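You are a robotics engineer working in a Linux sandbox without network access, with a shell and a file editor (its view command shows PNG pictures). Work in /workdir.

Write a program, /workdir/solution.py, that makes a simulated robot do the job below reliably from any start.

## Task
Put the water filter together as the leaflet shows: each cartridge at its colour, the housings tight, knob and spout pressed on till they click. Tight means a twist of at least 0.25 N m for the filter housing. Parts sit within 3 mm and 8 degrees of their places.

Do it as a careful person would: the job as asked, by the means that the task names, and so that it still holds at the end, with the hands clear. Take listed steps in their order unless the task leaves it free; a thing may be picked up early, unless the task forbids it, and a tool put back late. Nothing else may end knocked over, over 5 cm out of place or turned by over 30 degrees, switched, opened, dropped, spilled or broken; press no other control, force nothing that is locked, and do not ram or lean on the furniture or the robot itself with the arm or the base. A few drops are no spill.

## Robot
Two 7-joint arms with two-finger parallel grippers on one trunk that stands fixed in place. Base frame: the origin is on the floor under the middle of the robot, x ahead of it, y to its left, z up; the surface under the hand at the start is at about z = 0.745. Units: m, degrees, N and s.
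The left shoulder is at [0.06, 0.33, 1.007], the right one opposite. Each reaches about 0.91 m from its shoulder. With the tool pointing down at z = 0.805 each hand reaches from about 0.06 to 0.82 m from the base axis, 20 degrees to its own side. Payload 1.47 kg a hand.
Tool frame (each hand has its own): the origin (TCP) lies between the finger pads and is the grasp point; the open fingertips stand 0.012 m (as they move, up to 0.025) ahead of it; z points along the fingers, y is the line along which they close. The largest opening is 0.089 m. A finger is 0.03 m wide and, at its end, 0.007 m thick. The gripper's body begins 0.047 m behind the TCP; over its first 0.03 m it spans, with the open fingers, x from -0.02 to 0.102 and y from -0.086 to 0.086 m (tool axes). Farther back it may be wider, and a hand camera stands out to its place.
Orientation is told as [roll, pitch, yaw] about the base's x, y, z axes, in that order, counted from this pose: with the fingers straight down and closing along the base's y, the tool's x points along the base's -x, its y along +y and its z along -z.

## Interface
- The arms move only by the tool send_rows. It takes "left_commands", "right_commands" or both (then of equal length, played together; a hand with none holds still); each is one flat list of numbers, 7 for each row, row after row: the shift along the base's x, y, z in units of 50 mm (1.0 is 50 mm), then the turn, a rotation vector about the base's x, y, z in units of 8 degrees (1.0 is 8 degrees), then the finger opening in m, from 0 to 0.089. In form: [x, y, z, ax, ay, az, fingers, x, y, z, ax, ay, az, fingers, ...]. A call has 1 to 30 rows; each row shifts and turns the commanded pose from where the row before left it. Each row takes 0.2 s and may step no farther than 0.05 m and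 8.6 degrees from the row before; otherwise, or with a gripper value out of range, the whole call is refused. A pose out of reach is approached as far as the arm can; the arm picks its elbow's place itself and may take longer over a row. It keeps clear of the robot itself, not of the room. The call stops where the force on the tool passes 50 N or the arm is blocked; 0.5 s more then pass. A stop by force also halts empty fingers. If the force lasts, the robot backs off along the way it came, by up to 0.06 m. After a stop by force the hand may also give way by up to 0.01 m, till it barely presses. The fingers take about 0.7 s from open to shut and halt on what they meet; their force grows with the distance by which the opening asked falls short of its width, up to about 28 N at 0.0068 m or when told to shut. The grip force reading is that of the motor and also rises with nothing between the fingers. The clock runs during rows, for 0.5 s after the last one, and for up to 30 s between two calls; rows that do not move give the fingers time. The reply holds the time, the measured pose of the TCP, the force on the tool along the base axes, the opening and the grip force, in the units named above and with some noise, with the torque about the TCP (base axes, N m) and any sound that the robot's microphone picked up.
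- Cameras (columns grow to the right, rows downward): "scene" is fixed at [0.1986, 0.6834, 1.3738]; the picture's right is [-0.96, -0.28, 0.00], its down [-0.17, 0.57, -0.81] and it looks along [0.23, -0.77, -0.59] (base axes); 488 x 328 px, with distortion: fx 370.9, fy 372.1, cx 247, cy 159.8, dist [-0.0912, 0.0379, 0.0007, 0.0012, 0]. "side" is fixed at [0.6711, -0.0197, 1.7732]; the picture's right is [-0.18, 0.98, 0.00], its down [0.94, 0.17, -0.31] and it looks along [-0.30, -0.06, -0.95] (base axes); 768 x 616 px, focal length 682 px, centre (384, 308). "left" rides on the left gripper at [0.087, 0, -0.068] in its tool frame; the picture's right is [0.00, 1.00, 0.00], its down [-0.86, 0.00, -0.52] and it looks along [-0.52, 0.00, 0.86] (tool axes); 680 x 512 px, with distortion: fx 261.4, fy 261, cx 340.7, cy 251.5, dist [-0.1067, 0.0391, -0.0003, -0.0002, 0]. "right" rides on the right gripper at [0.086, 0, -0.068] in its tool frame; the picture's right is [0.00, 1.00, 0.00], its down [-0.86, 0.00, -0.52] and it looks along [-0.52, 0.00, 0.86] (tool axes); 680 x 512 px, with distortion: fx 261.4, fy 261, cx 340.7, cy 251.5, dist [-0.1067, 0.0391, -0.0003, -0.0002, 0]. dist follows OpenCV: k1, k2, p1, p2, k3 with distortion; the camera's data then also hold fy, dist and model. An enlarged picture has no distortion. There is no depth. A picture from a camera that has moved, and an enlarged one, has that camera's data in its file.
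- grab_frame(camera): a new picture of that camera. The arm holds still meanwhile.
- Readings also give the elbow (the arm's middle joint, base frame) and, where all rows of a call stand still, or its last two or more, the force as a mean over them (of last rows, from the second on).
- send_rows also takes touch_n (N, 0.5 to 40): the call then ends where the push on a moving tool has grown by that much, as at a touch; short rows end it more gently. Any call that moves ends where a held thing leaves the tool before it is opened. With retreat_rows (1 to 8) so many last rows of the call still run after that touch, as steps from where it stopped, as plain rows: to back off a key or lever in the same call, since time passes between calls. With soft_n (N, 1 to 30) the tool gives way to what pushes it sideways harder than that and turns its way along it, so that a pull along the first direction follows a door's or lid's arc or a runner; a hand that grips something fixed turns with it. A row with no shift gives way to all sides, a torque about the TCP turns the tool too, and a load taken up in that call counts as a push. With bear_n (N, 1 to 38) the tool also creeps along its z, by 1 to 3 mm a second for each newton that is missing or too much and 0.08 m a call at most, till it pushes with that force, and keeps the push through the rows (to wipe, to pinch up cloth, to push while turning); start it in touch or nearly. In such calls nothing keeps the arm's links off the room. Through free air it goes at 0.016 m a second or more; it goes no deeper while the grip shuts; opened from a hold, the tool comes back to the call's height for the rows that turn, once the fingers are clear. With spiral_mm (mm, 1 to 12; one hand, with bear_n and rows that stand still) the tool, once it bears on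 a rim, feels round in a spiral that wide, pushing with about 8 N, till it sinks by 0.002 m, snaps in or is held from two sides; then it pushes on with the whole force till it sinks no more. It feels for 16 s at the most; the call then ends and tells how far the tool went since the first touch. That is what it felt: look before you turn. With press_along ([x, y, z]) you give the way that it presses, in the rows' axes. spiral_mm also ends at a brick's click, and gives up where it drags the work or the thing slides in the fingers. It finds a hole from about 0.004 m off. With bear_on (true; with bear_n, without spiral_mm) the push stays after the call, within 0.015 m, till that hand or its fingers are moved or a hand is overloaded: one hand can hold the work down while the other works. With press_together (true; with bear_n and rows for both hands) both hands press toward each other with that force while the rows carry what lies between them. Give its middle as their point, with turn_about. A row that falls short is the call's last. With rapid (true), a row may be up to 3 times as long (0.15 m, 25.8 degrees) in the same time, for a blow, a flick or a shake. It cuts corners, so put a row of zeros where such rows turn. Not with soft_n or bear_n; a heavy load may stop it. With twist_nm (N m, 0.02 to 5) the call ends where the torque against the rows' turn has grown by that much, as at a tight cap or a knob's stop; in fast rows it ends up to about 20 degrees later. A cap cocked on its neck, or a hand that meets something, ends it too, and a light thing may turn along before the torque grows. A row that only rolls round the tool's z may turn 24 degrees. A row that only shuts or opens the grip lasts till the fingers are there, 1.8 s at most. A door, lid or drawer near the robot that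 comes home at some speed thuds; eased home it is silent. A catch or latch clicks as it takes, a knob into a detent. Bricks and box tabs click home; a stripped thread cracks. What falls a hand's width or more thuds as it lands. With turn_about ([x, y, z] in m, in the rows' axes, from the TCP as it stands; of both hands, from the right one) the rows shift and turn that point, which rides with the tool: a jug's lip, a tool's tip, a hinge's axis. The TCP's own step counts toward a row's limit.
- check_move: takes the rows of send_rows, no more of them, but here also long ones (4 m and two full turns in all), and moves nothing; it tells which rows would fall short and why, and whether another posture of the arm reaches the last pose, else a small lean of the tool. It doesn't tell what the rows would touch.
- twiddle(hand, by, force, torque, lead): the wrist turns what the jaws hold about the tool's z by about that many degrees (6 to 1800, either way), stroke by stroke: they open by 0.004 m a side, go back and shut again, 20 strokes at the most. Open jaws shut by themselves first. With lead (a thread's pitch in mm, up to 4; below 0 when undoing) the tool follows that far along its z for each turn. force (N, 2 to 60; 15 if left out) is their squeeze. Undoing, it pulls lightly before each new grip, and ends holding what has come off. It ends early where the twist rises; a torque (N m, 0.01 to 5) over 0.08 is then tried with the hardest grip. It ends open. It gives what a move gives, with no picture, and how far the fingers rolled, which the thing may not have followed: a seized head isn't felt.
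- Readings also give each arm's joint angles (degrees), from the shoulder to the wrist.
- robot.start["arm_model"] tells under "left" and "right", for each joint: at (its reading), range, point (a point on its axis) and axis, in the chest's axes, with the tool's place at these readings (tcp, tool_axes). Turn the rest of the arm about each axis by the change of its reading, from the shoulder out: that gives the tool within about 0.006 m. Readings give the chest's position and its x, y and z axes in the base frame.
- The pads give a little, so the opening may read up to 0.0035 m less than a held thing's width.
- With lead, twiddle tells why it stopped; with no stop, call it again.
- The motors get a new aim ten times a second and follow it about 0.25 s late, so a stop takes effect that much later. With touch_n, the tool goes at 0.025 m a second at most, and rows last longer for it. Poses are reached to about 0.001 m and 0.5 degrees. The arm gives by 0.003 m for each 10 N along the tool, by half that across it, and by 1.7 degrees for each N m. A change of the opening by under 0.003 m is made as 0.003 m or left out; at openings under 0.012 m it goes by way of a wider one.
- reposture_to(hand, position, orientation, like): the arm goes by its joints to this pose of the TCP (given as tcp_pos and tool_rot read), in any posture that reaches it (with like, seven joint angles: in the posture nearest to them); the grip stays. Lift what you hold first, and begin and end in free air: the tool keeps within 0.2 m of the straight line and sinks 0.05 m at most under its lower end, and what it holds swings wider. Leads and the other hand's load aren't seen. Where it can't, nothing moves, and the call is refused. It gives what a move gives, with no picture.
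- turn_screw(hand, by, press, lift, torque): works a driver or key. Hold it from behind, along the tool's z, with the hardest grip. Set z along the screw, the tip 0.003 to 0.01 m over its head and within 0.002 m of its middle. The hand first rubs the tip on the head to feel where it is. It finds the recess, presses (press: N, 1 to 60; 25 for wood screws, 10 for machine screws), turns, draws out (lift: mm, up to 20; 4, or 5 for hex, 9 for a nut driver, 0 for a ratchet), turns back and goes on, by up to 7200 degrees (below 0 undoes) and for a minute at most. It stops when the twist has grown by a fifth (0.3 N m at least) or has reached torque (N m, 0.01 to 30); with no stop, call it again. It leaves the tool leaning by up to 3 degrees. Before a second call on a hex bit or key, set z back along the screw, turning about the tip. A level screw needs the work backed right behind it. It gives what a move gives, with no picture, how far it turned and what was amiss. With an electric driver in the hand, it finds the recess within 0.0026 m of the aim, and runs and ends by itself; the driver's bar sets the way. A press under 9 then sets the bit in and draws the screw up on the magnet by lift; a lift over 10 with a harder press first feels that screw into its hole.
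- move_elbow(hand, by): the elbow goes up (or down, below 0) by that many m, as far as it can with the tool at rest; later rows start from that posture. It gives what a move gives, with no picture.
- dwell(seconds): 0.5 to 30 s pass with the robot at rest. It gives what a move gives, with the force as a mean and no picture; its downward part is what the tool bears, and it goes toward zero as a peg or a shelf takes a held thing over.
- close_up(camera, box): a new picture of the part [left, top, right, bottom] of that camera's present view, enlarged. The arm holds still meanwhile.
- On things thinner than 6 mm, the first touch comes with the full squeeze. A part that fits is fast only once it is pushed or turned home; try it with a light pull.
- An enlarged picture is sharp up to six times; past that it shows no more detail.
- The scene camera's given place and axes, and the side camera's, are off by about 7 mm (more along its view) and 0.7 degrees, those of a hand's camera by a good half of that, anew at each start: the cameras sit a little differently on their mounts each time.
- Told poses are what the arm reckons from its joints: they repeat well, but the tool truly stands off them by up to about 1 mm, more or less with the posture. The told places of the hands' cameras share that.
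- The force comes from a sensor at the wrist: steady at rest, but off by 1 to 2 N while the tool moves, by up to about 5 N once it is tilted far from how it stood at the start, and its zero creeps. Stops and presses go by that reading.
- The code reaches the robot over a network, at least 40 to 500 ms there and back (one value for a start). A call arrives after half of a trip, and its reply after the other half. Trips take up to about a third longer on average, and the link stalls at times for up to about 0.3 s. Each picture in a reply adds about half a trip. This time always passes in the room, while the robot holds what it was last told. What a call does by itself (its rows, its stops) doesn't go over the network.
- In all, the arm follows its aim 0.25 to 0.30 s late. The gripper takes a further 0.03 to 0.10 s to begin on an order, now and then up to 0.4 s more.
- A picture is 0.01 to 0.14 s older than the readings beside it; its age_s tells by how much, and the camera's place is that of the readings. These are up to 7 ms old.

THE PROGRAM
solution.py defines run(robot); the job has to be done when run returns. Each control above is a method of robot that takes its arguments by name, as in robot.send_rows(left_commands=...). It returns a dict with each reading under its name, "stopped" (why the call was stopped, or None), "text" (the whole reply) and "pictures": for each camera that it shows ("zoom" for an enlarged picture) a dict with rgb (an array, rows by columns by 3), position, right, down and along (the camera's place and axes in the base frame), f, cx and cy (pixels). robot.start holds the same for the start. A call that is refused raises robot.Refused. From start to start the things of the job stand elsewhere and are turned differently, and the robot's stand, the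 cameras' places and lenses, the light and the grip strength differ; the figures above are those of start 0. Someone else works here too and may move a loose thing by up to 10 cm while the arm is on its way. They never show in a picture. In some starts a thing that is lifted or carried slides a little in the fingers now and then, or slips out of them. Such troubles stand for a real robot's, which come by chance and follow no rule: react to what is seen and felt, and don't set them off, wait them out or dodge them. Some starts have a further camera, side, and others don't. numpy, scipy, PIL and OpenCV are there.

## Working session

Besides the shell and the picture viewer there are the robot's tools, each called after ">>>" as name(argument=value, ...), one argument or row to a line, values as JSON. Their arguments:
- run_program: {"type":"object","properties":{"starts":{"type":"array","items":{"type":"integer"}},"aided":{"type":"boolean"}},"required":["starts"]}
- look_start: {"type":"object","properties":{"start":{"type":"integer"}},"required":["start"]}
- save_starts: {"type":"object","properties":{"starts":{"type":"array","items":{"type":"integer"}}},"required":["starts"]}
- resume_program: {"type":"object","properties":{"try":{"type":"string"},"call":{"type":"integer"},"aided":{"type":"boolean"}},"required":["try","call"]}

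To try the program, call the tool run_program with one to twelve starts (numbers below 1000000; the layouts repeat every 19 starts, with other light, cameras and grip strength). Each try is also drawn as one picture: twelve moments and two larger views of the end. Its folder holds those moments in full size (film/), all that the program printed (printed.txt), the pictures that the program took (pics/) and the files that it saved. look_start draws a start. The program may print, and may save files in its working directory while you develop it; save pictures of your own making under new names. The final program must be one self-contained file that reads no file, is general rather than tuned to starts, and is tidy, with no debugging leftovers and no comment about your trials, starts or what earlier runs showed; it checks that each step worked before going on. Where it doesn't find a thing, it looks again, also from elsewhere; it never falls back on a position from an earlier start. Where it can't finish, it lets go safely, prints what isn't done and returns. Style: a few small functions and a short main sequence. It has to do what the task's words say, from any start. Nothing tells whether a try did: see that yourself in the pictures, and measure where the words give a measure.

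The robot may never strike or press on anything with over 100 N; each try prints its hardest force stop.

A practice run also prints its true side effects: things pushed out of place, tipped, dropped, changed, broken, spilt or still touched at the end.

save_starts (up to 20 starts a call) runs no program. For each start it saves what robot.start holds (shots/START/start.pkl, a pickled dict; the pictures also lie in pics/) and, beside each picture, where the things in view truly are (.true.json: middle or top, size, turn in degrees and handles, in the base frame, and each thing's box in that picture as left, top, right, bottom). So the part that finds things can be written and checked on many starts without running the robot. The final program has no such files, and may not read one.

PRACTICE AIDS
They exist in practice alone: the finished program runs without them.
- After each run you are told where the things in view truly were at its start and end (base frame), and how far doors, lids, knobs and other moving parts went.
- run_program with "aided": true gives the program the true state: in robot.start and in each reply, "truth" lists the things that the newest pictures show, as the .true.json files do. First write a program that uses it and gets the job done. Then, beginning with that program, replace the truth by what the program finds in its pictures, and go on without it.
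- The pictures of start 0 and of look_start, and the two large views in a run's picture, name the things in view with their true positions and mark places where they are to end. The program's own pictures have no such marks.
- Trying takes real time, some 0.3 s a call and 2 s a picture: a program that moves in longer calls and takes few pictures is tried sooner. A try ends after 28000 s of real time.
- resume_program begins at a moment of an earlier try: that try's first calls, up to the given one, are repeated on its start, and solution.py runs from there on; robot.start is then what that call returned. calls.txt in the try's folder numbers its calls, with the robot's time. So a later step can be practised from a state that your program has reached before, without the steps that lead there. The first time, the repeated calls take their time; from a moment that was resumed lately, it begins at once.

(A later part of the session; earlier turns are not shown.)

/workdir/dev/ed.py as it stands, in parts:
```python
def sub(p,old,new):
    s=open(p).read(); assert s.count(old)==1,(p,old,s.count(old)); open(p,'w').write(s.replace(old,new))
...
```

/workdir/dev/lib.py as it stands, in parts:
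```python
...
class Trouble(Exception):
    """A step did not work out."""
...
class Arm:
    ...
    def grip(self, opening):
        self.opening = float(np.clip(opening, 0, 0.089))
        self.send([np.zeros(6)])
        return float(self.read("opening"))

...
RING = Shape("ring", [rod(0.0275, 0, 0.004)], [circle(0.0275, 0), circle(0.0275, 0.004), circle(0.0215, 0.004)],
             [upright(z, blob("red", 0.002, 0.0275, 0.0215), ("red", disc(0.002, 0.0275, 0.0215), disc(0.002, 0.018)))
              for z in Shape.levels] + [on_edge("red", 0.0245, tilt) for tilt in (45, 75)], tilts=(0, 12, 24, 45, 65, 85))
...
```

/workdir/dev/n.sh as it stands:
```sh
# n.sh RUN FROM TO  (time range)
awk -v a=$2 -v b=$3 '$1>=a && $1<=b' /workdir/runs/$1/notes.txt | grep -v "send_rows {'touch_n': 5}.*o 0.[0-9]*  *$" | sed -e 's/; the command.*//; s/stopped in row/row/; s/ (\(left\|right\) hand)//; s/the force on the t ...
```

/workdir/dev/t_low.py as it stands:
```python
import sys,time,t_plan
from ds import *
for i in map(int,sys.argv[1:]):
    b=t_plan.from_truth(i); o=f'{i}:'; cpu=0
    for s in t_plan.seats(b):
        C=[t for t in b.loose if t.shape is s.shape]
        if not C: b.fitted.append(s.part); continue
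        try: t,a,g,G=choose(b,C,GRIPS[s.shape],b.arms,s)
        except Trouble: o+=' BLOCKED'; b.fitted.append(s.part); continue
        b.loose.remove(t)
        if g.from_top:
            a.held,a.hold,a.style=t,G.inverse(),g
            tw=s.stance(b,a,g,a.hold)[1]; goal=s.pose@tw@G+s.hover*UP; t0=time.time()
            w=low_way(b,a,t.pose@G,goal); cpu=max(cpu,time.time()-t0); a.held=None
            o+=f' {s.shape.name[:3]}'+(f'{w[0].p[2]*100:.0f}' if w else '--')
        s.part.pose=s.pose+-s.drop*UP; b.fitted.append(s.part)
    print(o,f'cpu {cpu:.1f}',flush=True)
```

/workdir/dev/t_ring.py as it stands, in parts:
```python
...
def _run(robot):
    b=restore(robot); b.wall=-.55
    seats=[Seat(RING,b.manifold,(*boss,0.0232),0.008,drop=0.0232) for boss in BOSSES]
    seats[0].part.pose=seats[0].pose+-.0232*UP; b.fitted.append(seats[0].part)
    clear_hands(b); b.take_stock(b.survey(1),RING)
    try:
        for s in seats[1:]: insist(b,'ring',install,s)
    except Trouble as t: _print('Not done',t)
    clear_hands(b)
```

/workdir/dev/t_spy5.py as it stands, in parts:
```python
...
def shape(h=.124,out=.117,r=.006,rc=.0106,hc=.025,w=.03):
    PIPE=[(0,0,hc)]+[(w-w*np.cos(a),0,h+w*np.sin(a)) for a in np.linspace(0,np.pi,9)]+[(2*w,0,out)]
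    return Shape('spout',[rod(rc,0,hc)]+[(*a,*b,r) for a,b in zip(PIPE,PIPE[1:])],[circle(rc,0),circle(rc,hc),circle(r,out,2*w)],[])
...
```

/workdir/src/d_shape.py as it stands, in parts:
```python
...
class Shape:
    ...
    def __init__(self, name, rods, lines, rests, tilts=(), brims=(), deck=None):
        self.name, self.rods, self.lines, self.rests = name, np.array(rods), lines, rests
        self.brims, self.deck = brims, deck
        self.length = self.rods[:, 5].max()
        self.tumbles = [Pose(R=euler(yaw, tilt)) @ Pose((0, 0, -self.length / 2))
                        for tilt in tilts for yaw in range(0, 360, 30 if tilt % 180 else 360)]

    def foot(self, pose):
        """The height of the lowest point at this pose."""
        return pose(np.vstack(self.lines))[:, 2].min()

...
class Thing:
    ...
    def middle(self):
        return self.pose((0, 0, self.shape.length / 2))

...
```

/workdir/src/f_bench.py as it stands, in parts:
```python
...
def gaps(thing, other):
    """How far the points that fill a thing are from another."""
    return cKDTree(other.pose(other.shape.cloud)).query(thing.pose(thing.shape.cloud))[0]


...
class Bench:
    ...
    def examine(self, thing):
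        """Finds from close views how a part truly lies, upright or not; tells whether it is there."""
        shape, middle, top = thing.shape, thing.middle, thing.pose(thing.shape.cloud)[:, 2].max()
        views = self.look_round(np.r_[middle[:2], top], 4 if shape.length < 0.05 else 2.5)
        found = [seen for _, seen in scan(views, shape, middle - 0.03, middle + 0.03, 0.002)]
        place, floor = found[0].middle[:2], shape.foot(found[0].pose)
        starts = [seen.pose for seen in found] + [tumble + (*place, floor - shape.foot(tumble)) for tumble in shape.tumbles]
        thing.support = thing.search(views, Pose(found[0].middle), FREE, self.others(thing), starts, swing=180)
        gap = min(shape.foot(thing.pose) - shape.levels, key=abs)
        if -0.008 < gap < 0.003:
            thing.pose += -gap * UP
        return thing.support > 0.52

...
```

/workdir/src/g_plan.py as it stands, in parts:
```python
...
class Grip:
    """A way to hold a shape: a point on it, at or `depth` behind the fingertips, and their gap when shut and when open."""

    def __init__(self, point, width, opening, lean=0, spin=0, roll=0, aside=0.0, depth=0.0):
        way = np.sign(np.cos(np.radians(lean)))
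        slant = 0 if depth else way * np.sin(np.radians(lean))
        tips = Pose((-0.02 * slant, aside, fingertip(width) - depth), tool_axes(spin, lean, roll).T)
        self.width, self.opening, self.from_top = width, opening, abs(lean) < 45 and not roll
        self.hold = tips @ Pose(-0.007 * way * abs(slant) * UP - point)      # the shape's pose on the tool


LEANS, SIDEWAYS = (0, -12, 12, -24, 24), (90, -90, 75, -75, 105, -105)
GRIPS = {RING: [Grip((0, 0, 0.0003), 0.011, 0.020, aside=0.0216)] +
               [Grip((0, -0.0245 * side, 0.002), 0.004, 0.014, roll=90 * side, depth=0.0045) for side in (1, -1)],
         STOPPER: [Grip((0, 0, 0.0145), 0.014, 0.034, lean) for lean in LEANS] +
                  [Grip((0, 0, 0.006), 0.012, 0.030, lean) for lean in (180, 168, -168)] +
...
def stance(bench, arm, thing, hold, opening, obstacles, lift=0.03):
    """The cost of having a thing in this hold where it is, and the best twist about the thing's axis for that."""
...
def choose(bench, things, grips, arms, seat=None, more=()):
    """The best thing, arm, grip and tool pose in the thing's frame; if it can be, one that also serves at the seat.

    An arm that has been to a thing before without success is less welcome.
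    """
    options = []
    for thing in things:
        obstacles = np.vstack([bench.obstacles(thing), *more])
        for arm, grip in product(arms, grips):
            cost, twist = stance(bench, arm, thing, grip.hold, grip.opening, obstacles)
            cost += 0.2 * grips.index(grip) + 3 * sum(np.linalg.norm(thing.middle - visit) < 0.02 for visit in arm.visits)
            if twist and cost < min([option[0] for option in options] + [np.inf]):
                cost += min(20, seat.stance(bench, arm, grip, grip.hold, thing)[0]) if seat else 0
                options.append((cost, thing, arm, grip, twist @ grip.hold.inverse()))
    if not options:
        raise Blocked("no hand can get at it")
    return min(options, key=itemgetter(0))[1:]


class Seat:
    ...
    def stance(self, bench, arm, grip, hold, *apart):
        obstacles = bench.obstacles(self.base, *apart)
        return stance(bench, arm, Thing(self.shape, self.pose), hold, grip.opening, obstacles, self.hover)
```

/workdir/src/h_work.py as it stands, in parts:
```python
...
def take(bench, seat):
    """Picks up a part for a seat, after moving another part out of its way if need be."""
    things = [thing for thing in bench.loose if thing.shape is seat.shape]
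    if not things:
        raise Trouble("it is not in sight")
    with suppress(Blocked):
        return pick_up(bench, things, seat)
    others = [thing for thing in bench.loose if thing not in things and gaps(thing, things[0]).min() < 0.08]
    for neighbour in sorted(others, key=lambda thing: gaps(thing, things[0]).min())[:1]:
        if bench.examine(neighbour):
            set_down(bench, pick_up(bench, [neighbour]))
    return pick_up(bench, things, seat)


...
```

```bash
cd /workdir; python - <<'E'
import sys; sys.path.insert(0,'dev')
from ed import *
sub('src/f_bench.py','''        place, floor = found[0].middle[:2], shape.foot(found[0].pose)
        starts = [seen.pose for seen in found] + [tumble + (*place, floor - shape.foot(tumble)) for tumble in shape.tumbles]
''','''        starts = [seen.pose for seen in found] + [tumble + (*seen.middle[:2], shape.foot(seen.pose) - shape.foot(tumble))
                                                  for seen in found[:3] for tumble in shape.tumbles]
''')
sub('src/d_shape.py','range(0, 360, 30 if tilt % 180 else 360)','range(0, 360, 18 if tilt % 180 else 360)')
sub('src/g_plan.py','''    """A way to hold a shape: a point on it, at or `depth` behind the fingertips, and their gap when shut and when open."""

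    def __init__(self, point, width, opening, lean=0, spin=0, roll=0, aside=0.0, depth=0.0):
''','''    """A way to hold a shape: a point on it, at or `depth` behind the fingertips, and their gap when shut and when open.

    A part can go straight to its seat only in a `fitting` grip; any other is a stopgap.
    """

    def __init__(self, point, width, opening, lean=0, spin=0, roll=0, aside=0.0, depth=0.0, stopgap=False):
''')
sub('src/g_plan.py','self.width, self.opening, self.from_top = width, opening, abs(lean) < 45 and not roll','self.width, self.opening, self.fitting = width, opening, abs(lean) < 45 and not stopgap')
sub('src/g_plan.py','''GRIPS = {RING: [Grip((0, 0, 0.0003), 0.011, 0.020, aside=0.0216)] +
               [Grip((0, -0.0245 * side, 0.002), 0.004, 0.014, roll=90 * side, depth=0.0045) for side in (1, -1)],
''','''GRIPS = {RING: [Grip((0, 0, 0.0003), 0.011, 0.020, aside=0.0216), Grip((0, 0, 0.0003), 0.053, 0.068, stopgap=True)] +
               [Grip((0, -0.0245 * side, 0.002), 0.004, 0.014, roll=90 * side, depth=0.0045, stopgap=True) for side in (1, -1)],
''')
sub('src/g_plan.py','''                cost += min(20, seat.stance(bench, arm, grip, grip.hold, thing)[0]) if seat else 0
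''','''                if seat:
                    cost += min(20, seat.stance(bench, arm, grip, grip.hold, thing)[0]) if grip.fitting else 20
''')
sub('src/h_work.py','''        raise Trouble("it is not in sight")
''','''        raise Trouble("it is not in sight")
    things = [thing for thing in things if gaps(thing, seat.part).min() < 0.015] or things      # one in the way goes first
''')
E
sed -i 's/from_top/fitting/g' src/*.py dev/t_plan.py dev/t_low.py dev/t_gaps.py; grep -n "fitting" src/*.py | cut -c1-150
sed -i 's/^    seats\[0\].part.pose=.*$/    for s in seats[:DONE]: s.part.pose=s.pose+-.0232*UP; b.fitted.append(s.part)/; s/for s in seats\[1:\]/for s in seats[DONE:DONE+COUNT]/' dev/t_ring.py; echo "DONE,COUNT=0,1" >> dev/t_ring.py
python dev/mkres.py 055_start89 t_ring; python -c "import solution"; sed -n '78,84p' runs/055_start89/calls.txt
```

```text
src/g_plan.py:6:    A part can go straight to its seat only in a `fitting` grip; any other is a stopgap.
src/g_plan.py:13:        self.width, self.opening, self.fitting = width, opening, abs(lean) < 45 and not stopgap
src/g_plan.py:82:                    cost += min(20, seat.stance(bench, arm, grip, grip.hold, thing)[0]) if grip.fitting else 20
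src/h_work.py:95:    _, _, grip, grasp = choose(bench, [thing], [grip for grip in GRIPS[thing.shape] if grip.fitting], [taker], seat, hand)
src/i_main.py:36:            put(bench, arm if arm.style.fitting else regrip(bench, arm, seat), seat)
78 164.5 s send_rows
79 166.3 s send_rows
80 168.0 s send_rows
81 169.0 s send_rows
82 171.4 s send_rows
83 172.5 s send_rows
84 173.3 s send_rows
```

>>> resume_program(
  try="055_start89",
  call=83,
)

```text
start 89: the program ran to its end; ended at 486 s after 132 calls; force stops 0; side effects: none; picture: runs/056_start89/film.png
truly, at the start (base frame, m): seal ring middle [0.414, 0.13, 0.758], turned -7.0 degrees; sediment cartridge middle [0.714, 0.266, 0.792], turned -13.0 degrees; cartridge stopper middle [0.675, 0.192, 0.757], turned 157.0 degrees; seal ring middle [0.403, 0.044, 0.758], turned -7.0 degrees; carbon cartridge middle [0.608, 0.348, 0.792], turned 112.0 degrees; cartridge stopper middle [0.478, 0.299, 0.757], turned -30.0 degrees; seal ring middle [0.392, -0.043, 0.758], turned -7.0 degrees; ceramic cartridge middle [0.548, 0.285, 0.792], turned -15.0 degrees; cartridge stopper middle [0.432, 0.229, 0.757], turned -124.0 degrees; filter housing middle [0.562, -0.174, 0.771], turned -118.0 degrees; filter housing middle [0.63, -0.295, 0.771], turned 123.0 degrees; filter housing middle [0.422, -0.181, 0.771], turned 63.0 degrees; swan spout middle [0.635, -0.004, 0.835], turned -110.0 degrees; tap knob middle [0.35, -0.133, 0.755], turned -153.0 degrees; seal rest middle [0.403, 0.044, 0.75], turned -97.0 degrees; spout stand middle [0.641, 0.011, 0.759], turned -110.0 degrees
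truly, at the end (base frame, m): seal ring middle [0.524, 0.17, 0.777], turned -8.0 degrees; sediment cartridge middle [0.714, 0.266, 0.792], turned -13.0 degrees; cartridge stopper middle [0.675, 0.192, 0.757], turned 157.0 degrees; seal ring middle [0.403, 0.043, 0.758], turned -7.0 degrees; carbon cartridge middle [0.608, 0.348, 0.792], turned 112.0 degrees; cartridge stopper middle [0.478, 0.299, 0.757], turned -30.0 degrees; seal ring middle [0.392, -0.043, 0.758], turned -7.0 degrees; ceramic cartridge middle [0.548, 0.285, 0.792], turned -15.0 degrees; cartridge stopper middle [0.432, 0.229, 0.757], turned -124.0 degrees; filter housing middle [0.562, -0.174, 0.771], turned -118.0 degrees; filter housing middle [0.63, -0.295, 0.771], turned 123.0 degrees; filter housing middle [0.422, -0.181, 0.771], turned 63.0 degrees; swan spout middle [0.635, -0.004, 0.835], turned -110.0 degrees; tap knob middle [0.35, -0.133, 0.755], turned -153.0 degrees; brown studded roller middle [0.485, 0.51, 0.76], turned -90.0 degrees; ribbed roller middle [0.405, 0.51, 0.765], turned -90.0 degrees
347 Trouble with the ring: stopped in row 3 (left hand): the held thing left the tool regrip>set_down>travel>rise>go | ring+0.09
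```

```bash
cd /workdir && ls && ls src dev && wc -l src/*.py && sh dev/n.sh 056_start89 280 490
```

```text
dev
mk.sh
pics
runs
shots
solution.py
src
start0
view
dev:
dims.py
dims2.py
dims3.py
ds.py
ed.py
final_039.py
final_049.py
fstat.py
hl.py
hooks.py
lg.py
lib.py
m1.py
m2.py
man.json
meas.py
mkres.py
montage.py
mount0L.pkl
n.sh
pv.py
show.py
src_028
src_039
src_049
t_52.py
t_63.py
t_65.py
t_65b.py
t_65c.py
t_65d.py
t_65e.py
t_cal.py
t_cls.py
t_col.py
t_dark.py
t_det.py
t_dk.py
t_dk2.py
t_dk3.py
t_drop.py
t_drops.py
t_edge.py
t_ex0.py
t_ex1.py
t_ex2.py
t_ex3.py
t_ex4.py
t_ex5.py
t_ex6.py
t_ex7.py
t_ex8.py
t_fa.py
t_fall.py
t_force.py
t_fr.py
t_fr2.py
t_fr3.py
t_gap.py
t_gaps.py
t_gr.py
t_gr2.py
t_ik.py
t_low.py
t_main.py
t_meet.py
t_meet2.py
t_plan.py
t_ring.py
t_seat.py
t_sp.py
t_sp2.py
t_sp3.py
t_spy.py
t_spy2.py
t_spy3.py
t_spy4.py
t_spy5.py
t_stock.py
t_survey.py
t_sw.py
t_top.py
t_yaw.py
x0.py
x1.py
x2.py
x3.py
x4.py

src:
a_base.py
b_arm.py
c_view.py
d_shape.py
e_parts.py
f_bench.py
g_plan.py
h_work.py
i_main.py
   85 src/a_base.py
  161 src/b_arm.py
   82 src/c_view.py
  184 src/d_shape.py
  121 src/e_parts.py
  229 src/f_bench.py
  109 src/g_plan.py
  294 src/h_work.py
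   80 src/i_main.py
 1345 total
282 c50 fit examine v10 ring 0.78 d [-0. -1.1 9.1] r [ 12.9 11.5 -50.5] at [0.5268 0.1657 0.7841] tilt 17
306 c58 fit examine v12 spout 0.71 d [-0.3 0.2 0.9] r [-0.1 -0.2 1.1] at [0.6465 0.0246 0.7559] tilt 2
306 c58 stock v0 [('sto', 0.432, 0.229, 0.757, 0), ('sto', 0.479, 0.299, 0.757, 0), ('sto', 0.676, 0.192, 0.757, 0), ('hou', 0.421, -0.18, 0.771, 89), ('hou', 0.629, -0.2
306 c58 ===== ring+0.09
306 c58 choose ring [0.527 0.165 0.785] left tilt 17 roll -46 cpu 1.9
336 c62 fit find_again v14 ring 0.79 d [-0.6 -0.4 0. ] r [ 0. 0. -0.2] at [0.5261 0.1653 0.7829] tilt 17
345 c69 seize 0.0543 [ 0. -0.0005 0.0221]
347 c70 l {} [0.5277 0.1586 0.8734] F [-0.5 -0.4 0. ] o 0.0 row 3: the held thing left the tool
347 c70 ##### Trouble with the ring: row 3: the held thing left the tool
350 c72 ===== ring+0.09
401 c102 fit examine v21 ring 0.90 d [0.3 0. 1.5] r [ -0.1 0.3 -99.7] at [0.4037 0.0434 0.7576] tilt 0
433 c112 fit examine v23 ring 0.95 d [0. 0.1 0.4] r [ -0.2 -0.3 -125.2] at [ 0.3923 -0.043 0.7565] tilt 0
460 c122 fit examine v25 spout 0.71 d [ 0.3 -0. 0.6] r [ 0.1 -0.1 -0.1] at [0.6468 0.0246 0.756 ] tilt 2
486 c130 fit examine v27 ring 0.79 d [ 0. -0.2 1.5] r [ 0.2 -0.1 9.5] at [0.5247 0.1699 0.7765] tilt 0
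486 c130 stock v15 [('sto', 0.432, 0.229, 0.757, 0), ('sto', 0.479, 0.299, 0.757, 0), ('sto', 0.676, 0.192, 0.757, 0), ('hou', 0.421, -0.18, 0.771, 89), ('hou', 0.629, -0
```

```bash
cd /workdir && cat src/a_base.py src/b_arm.py src/c_view.py
```

```text
"""Assembles the water filter: rings, cartridges, stoppers, housings, knob and spout.

The hand cameras find the parts by their colours and then fit the parts' outlines to the edges in the pictures.
Each part is picked up, lined up over its seat by sight, lowered by feel and checked before the next one.
The main sequence is at the end of the file.
"""
from contextlib import suppress
from functools import cache, cached_property
from itertools import permutations, product
from operator import itemgetter

import cv2
import numpy as np
from scipy.spatial import cKDTree
from scipy.spatial.transform import Rotation

TABLE = 0.745
UP = np.array([0.0, 0.0, 1.0])


class Trouble(Exception):
    """A step did not work out."""


class Blocked(Trouble):
    """No hand has room to get at a thing."""


# ---------------------------------------------------------------- poses

def unit(v):
    return v / np.maximum(np.linalg.norm(v, axis=-1, keepdims=True), 1e-12)


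def turn(vector):
    """The rotation matrix of a rotation vector."""
    return cv2.Rodrigues(np.asarray(vector, float))[0]


def euler(yaw=0.0, pitch=0.0, roll=0.0):
    return Rotation.from_euler("xyz", [roll, pitch, yaw], degrees=True).as_matrix()


def tool_axes(yaw=0.0, pitch=0.0, roll=0.0):
    return euler(yaw, pitch, roll) * [-1, 1, -1]


def heading(v):
    return np.degrees(np.arctan2(v[1], v[0]))


def angle(a, b):
    return np.degrees(np.arccos(np.clip(a @ b, -1, 1)))


class Pose:
    """A place p and axes R; `pose @ other` chains poses and `pose(points)` maps points."""

    def __init__(self, p=(0, 0, 0), R=np.eye(3)):
        self.p, self.R = np.array(p, float), np.array(R, float)

    def __matmul__(self, other):
        return Pose(self(other.p), self.R @ other.R)

    def __call__(self, points):
        return np.asarray(points) @ self.R.T + self.p

    def __add__(self, shift):
        return Pose(self.p + shift, self.R)

    def inverse(self):
        return Pose(-self.p @ self.R, self.R.T)

    def nudged(self, step):
        """Shifted by step[:3] and turned by step[3:], in its own axes."""
        return self @ Pose(step[:3], turn(step[3:]))

    def back(self, distance):
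        return self + -distance * self.axis

    @property
    def axis(self):
        return self.R[:, 2]


# ---------------------------------------------------------------- arms

REACH = 0.636      # from shoulder to wrist, a little short of a straight arm
CAMERA = Pose((0.0865, 0, -0.0683), np.transpose([[0, 1, 0], [-0.856, 0, -0.517], [-0.517, 0, 0.856]]))


def fingertip(opening):
    """How far the fingertips stand ahead of the TCP."""
    return np.sqrt(0.055 ** 2 - (opening / 2 - 0.009) ** 2) - 0.030


class Arm:
    """One arm with its gripper and hand camera."""

    def __init__(self, robot, name):
        self.robot, self.name, self.side = robot, name, 1 if name == "left" else -1
        self.model = {key: np.array(value) for key, value in robot.start["arm_model"][name].items()}
        self.chest = np.array(robot.start["chest position"])
        self.shoulder = self.chest + self.model["point"][0]
        self.state, self.opening, self.clicks, self.visits = robot.start, 0.089, 0, []
        self.mount, self.doubt = CAMERA, 0.008      # the camera's pose on the tool and how far it may be off
        self.held, self.hold = None, None           # the thing in the fingers and its pose on the tool
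        self.style, self.origin = None, None        # the grip used on it and the pose it was taken from
        self.swivel = np.radians(0 if name == "left" else 35)      # keeps the right elbow off the wall

    def read(self, key):
        return np.array(self.state[f"{self.name}_{key}"])

    @property
    def pose(self):
        return Pose(self.read("tcp_pos"), tool_axes(*self.read("tool_rot")[::-1]))

    def call(self, control, **arguments):
        try:
            self.state = getattr(self.robot, control)(**arguments)
        except self.robot.Refused as refusal:
            raise Trouble(str(refusal)) from None
        self.clicks += any(word in str(self.state.get("heard")) for word in ("snap", "click"))
        return self.state["stopped"]

    def chain(self, joints):
        """The joints' points and axes and the tool's pose at these joint angles (radians)."""
        link, points, axes = Pose(self.chest), [], []
        for bend, point, axis in zip(joints - np.radians(self.model["at"]), self.model["point"], self.model["axis"]):
            points.append(link(point))
            axes.append(link.R @ axis)
            R = turn(axis * bend)
            link = link @ Pose(point - R @ point, R)
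        return np.array(points), np.array(axes), link @ Pose(self.model["tcp"], self.model["tool_axes"].T)

    def stretch(self, pose):
        """The distance from shoulder to wrist that a tool pose needs."""
        x, y, z = pose.inverse()(self.shoulder)
        return np.hypot(np.hypot(x, y) - 0.076, z + 0.247)

    def bearings(self, pose):
        """The heading from shoulder to wrist at a tool pose, and how far the camera is turned from it."""
        bearing = heading(pose.back(0.2).p - self.shoulder)
        return bearing, (heading(-pose.R[:, 0]) - bearing) % 360 - 180

    def solve(self, pose, joints):
        """Joint angles for a tool pose with the elbow at its swivel, starting from `joints`; or None."""
        for _ in range(60):
            points, axes, tool = self.chain(joints)
            line = unit(points[4] - points[0])
            left = unit(np.cross(UP, line))
            across = left * np.cos(self.swivel) - np.cross(line, left) * np.sin(self.swivel)
            error = np.r_[pose.p - tool.p, 0.3 * Rotation.from_matrix(pose.R @ tool.R.T).as_rotvec(),
                          0.3 * across @ (points[0] - points[3])]
            if np.abs(error).max() < 2e-4:
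                joints = (joints + np.pi) % (2 * np.pi) - np.pi
                low, high = np.radians(self.model["range"].T + [[6], [-6]])
                return joints if np.all((low < joints) & (joints < high)) else None
            elbow = np.cross(axes, points[3] - points) * (np.arange(7) < 3)[:, None]
            wrist = np.cross(axes, points[4] - points) * (np.arange(7) < 4)[:, None]
            share = (points[3] - points[0]) @ line / np.linalg.norm(points[4] - points[0])
            J = np.c_[np.cross(axes, tool.p - points), 0.3 * axes, 0.3 * (elbow - share * wrist) @ across].T
            step = J.T @ np.linalg.solve(J @ J.T + 2e-5 * np.eye(7), error)
            joints = joints + step * min(1, 0.5 / np.abs(step).max())
        return None

    def posture(self, pose):
        """The elbow-up joint angles for a tool pose, or None if it is out of reach."""
        if self.stretch(pose) > REACH + 0.004:
            return None
        bearing, roll = self.bearings(pose)
        guess = (-bearing, 0, 0, 105, 0, 65, roll) if self.side > 0 else (bearing - 120, -30, 120, 105, 30, 65, -roll)
        return self.solve(pose, np.radians(guess))

    def swing(self, pose, stages=1):
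        """Goes through free air to a pose, by the joints; more stages keep the tool nearer the straight line."""
        start, first, last = self.pose, np.radians(self.read("joint angles")), self.posture(pose)
        if last is None:
            raise Trouble(f"the {self.name} arm does not reach {pose.p.round(2)}")
        for share in np.arange(1, stages + 1) / stages:
            like, axis = first + share * (last - first), unit(start.axis + share * (pose.axis - start.axis))
            R = self.chain(like)[2].R if share < 1 else pose.R
            angles = Rotation.from_matrix(turn(np.cross(R[:, 2], axis)) @ R * [-1, 1, -1]).as_euler("xyz", degrees=True)
            try:
                self.call("reposture_to", hand=self.name, position=(start.p + share * (pose.p - start.p)).tolist(),
                          orientation=angles.tolist(), like=np.degrees(like).tolist())
            except Trouble:
                if stages > 1:
                    raise
                return self.swing(pose, 4)
            if self.state["stopped"]:
                raise Trouble(self.state["stopped"])

    def send(self, rows, **options):
        """Sends rows of shift (m) and turn (rad); returns why they were stopped, or None."""
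        flat = [np.r_[np.array(row[:3]) / 0.05, np.degrees(row[3:]) / 8, self.opening] for row in rows]
        return self.call("send_rows", **{f"{self.name}_commands": np.ravel(flat).tolist()}, **options)

    def move(self, *poses, step=0.03, **options):
        """Goes from pose to pose in straight lines; returns why it was stopped, or None."""
        rows = []
        for start, end in zip((self.pose, *poses), poses):
            way = np.r_[end.p - start.p, Rotation.from_matrix(end.R @ start.R.T).as_rotvec()]
            count = int(max(np.linalg.norm(way[:3]) / step, np.linalg.norm(way[3:]) / 0.12)) + 1
            rows += [way / count] * count
        for first in range(0, len(rows), 29):
            if self.send(rows[first:first + 29] + [np.zeros(6)], **options):
                break
        return self.state["stopped"]

    def go(self, *poses, **options):
        """A move that should meet nothing."""
        if self.move(*poses, **options):
            raise Trouble(self.state["stopped"])

    def expect(self, pose):
        if np.linalg.norm(pose.p - self.pose.p) > 0.004:
            raise Trouble(f"the {self.name} arm does not get to {pose.p.round(2)}")

    def settle(self, pose):
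        """Goes to a pose nearby and corrects what is left of the error."""
        for _ in range(4):
            self.go(pose)
            self.expect(pose)
            if np.linalg.norm(pose.p - self.pose.p) < 3e-4 and np.abs(pose.R - self.pose.R).max() < 0.003:
                return

    def grip(self, opening):
        self.opening = float(np.clip(opening, 0, 0.089))
        self.send([np.zeros(6)])
        return float(self.read("opening"))

    def picture(self, zoom):
        if zoom == 1:
            return self.robot.grab_frame(camera=self.name)["pictures"][self.name]
        half = np.array(self.robot.start["pictures"][self.name]["rgb"].shape[1::-1]) / 2
        box = np.r_[half - half / zoom, half + half / zoom].astype(int).tolist()
        return self.robot.close_up(camera=self.name, box=box)["pictures"]["zoom"]

    def look(self, zoom=2):
        """A view from the hand camera, with its middle enlarged; in poor light, the mean of several pictures."""
        first = self.picture(zoom)
        more = [self.picture(zoom)["rgb"] for _ in range(int(40 / max(3, np.median(first["rgb"]))) - 1)]
        return View(self, dict(first, rgb=np.mean([first["rgb"], *more], 0)))


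# ---------------------------------------------------------------- pictures

def grid(*spans, step):
    """Points that fill a box, given as one (low, high) span for each axis."""
    ticks = [np.linspace(low, high, int(np.ceil((high - low) / step - 1e-6)) + 1) for low, high in spans]
    return np.stack(np.meshgrid(*ticks, indexing="ij"), -1).reshape(-1, len(spans))


# log(red / green), log(blue / green) and log(green), each less the table's
COLOURS = dict(table=(0, 0, 0), white=(0.16, 0.08, 0.2), grey=(0.15, 0.09, -0.45), black=(0.11, 0.1, -1.25),
               red=(0.8, 0.06, -0.6), orange=(0.48, -0.26, -0.35), tan=(0.29, -0.18, 0), brown=(0.34, 0.02, -0.8),
               blue=(-0.33, 0.58, -0.55), green=(-0.4, -0.21, -0.25), glass=(-0.05, 0.18, -0.4))


class View:
    """A picture from a hand camera, with the state that the hand was in."""

    def __init__(self, arm, picture):
        self.arm, self.tool, self.opening = arm, arm.pose, float(arm.read("opening"))
        self.focal = np.array([picture["f"], picture.get("fy", picture["f"])])
        self.centre, self.radial = np.array([picture["cx"], picture["cy"]]), picture.get("dist", (0, 0))[:2]
        rgb = picture["rgb"].astype(np.float32)
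        self.size = np.array(rgb.shape[1::-1])
        self.image = cv2.GaussianBlur(np.log(rgb + 4 + 0.15 * np.median(rgb)), (0, 0), 0.9)

    @property
    def camera(self):
        return self.tool @ self.arm.mount

    def project(self, points):
        local = self.camera.inverse()(points)
        flat = np.clip(local[..., :2] / np.maximum(local[..., 2:], 1e-3), -3, 3)
        square = (flat ** 2).sum(-1, keepdims=True)
        return flat * (1 + self.radial[0] * square + self.radial[1] * square ** 2) * self.focal + self.centre

    def sees(self, points):
        """Which points lie in the picture and not behind the gripper."""
        pixels, eye, margin = self.project(points), self.arm.mount.p, self.arm.doubt
        seen = np.all((pixels > 4) & (pixels < self.size - 5), -1)
        way = self.tool.inverse()(points) - eye
        for x in (0.015, -0.015):
            share = (x - eye[0]) / np.minimum(way[..., 0], -1e-6)
            out = np.abs(eye[1] + share * way[..., 1]) - self.opening / 2
            back = fingertip(self.opening) - eye[2] - share * way[..., 2]
            finger = (back > -margin) & (out > -margin) & (out < 0.009 + 0.55 * back + margin)
            seen &= (share > 1) | ~(finger | (back > fingertip(self.opening) + 0.040))
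        return seen

    @staticmethod
    def sample(image, pixels):
        return cv2.remap(image, pixels.astype(np.float32), None, cv2.INTER_LINEAR, borderMode=cv2.BORDER_REPLICATE)

    @cached_property
    def shares(self):
        """For each named colour, a picture of how well the pixels match it."""
        tint = self.image @ np.float32([[1, 0, 0], [-1, -1, 1], [0, 1, 0]])
        cloth = grid((0.3, 0.85), (-0.45, 0.5), (TABLE, TABLE), step=0.007)
        cloth = self.sample(tint, self.project(cloth[self.sees(cloth)])[None])[0]
        pallor = cloth[:, 0] + cloth[:, 1]
        tint = tint - np.median(cloth[pallor < np.percentile(pallor, 5) + 0.1], 0)
        odds = np.array([-(((tint - np.float32(colour)) / np.float32([0.08, 0.08, 0.45])) ** 2).sum(-1)
                         for colour in COLOURS.values()])
        odds = np.exp(odds - odds.max(0))
        return dict(zip(COLOURS, odds / odds.sum(0)))

    def edges(self, points, tangents, reach):
        """Looks for edges within `reach` across an outline; gives their pixels, their normals and which were found."""
        pixels = self.project(points)
        normals = unit(self.project(points + 1e-4 * tangents) - pixels)[:, ::-1] * [1, -1]
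        scale = self.focal[0] / np.median(self.camera.inverse()(points)[:, 2])
        width = max(2, round(reach * scale))
        steps = np.arange(-width - 2, width + 3)
        lines = pixels[:, None] + steps[:, None] * normals[:, None]
        profile = sum(self.sample(self.image, lines + side * normals[:, None, ::-1] * [1, -1]) for side in (-2, 0, 2))
        slope = np.linalg.norm(profile[:, 2:] - profile[:, :-2], axis=-1) / 3
        before, peak, after = slope[:, :-2], slope[:, 1:-1], slope[:, 2:]
        worth = np.sqrt(peak) * (peak > before) * (peak >= after) * (peak > 0.06) / (1 + (steps[2:-2] / width) ** 2)
        best = np.arange(len(points)), worth.argmax(1)
        offset = steps[2:-2][best[1]] + (after - before)[best] / (2 * np.abs(2 * peak - before - after)[best] + 1e-6)
        return pixels + offset[:, None] * normals, normals / scale, worth[best] > 0
```

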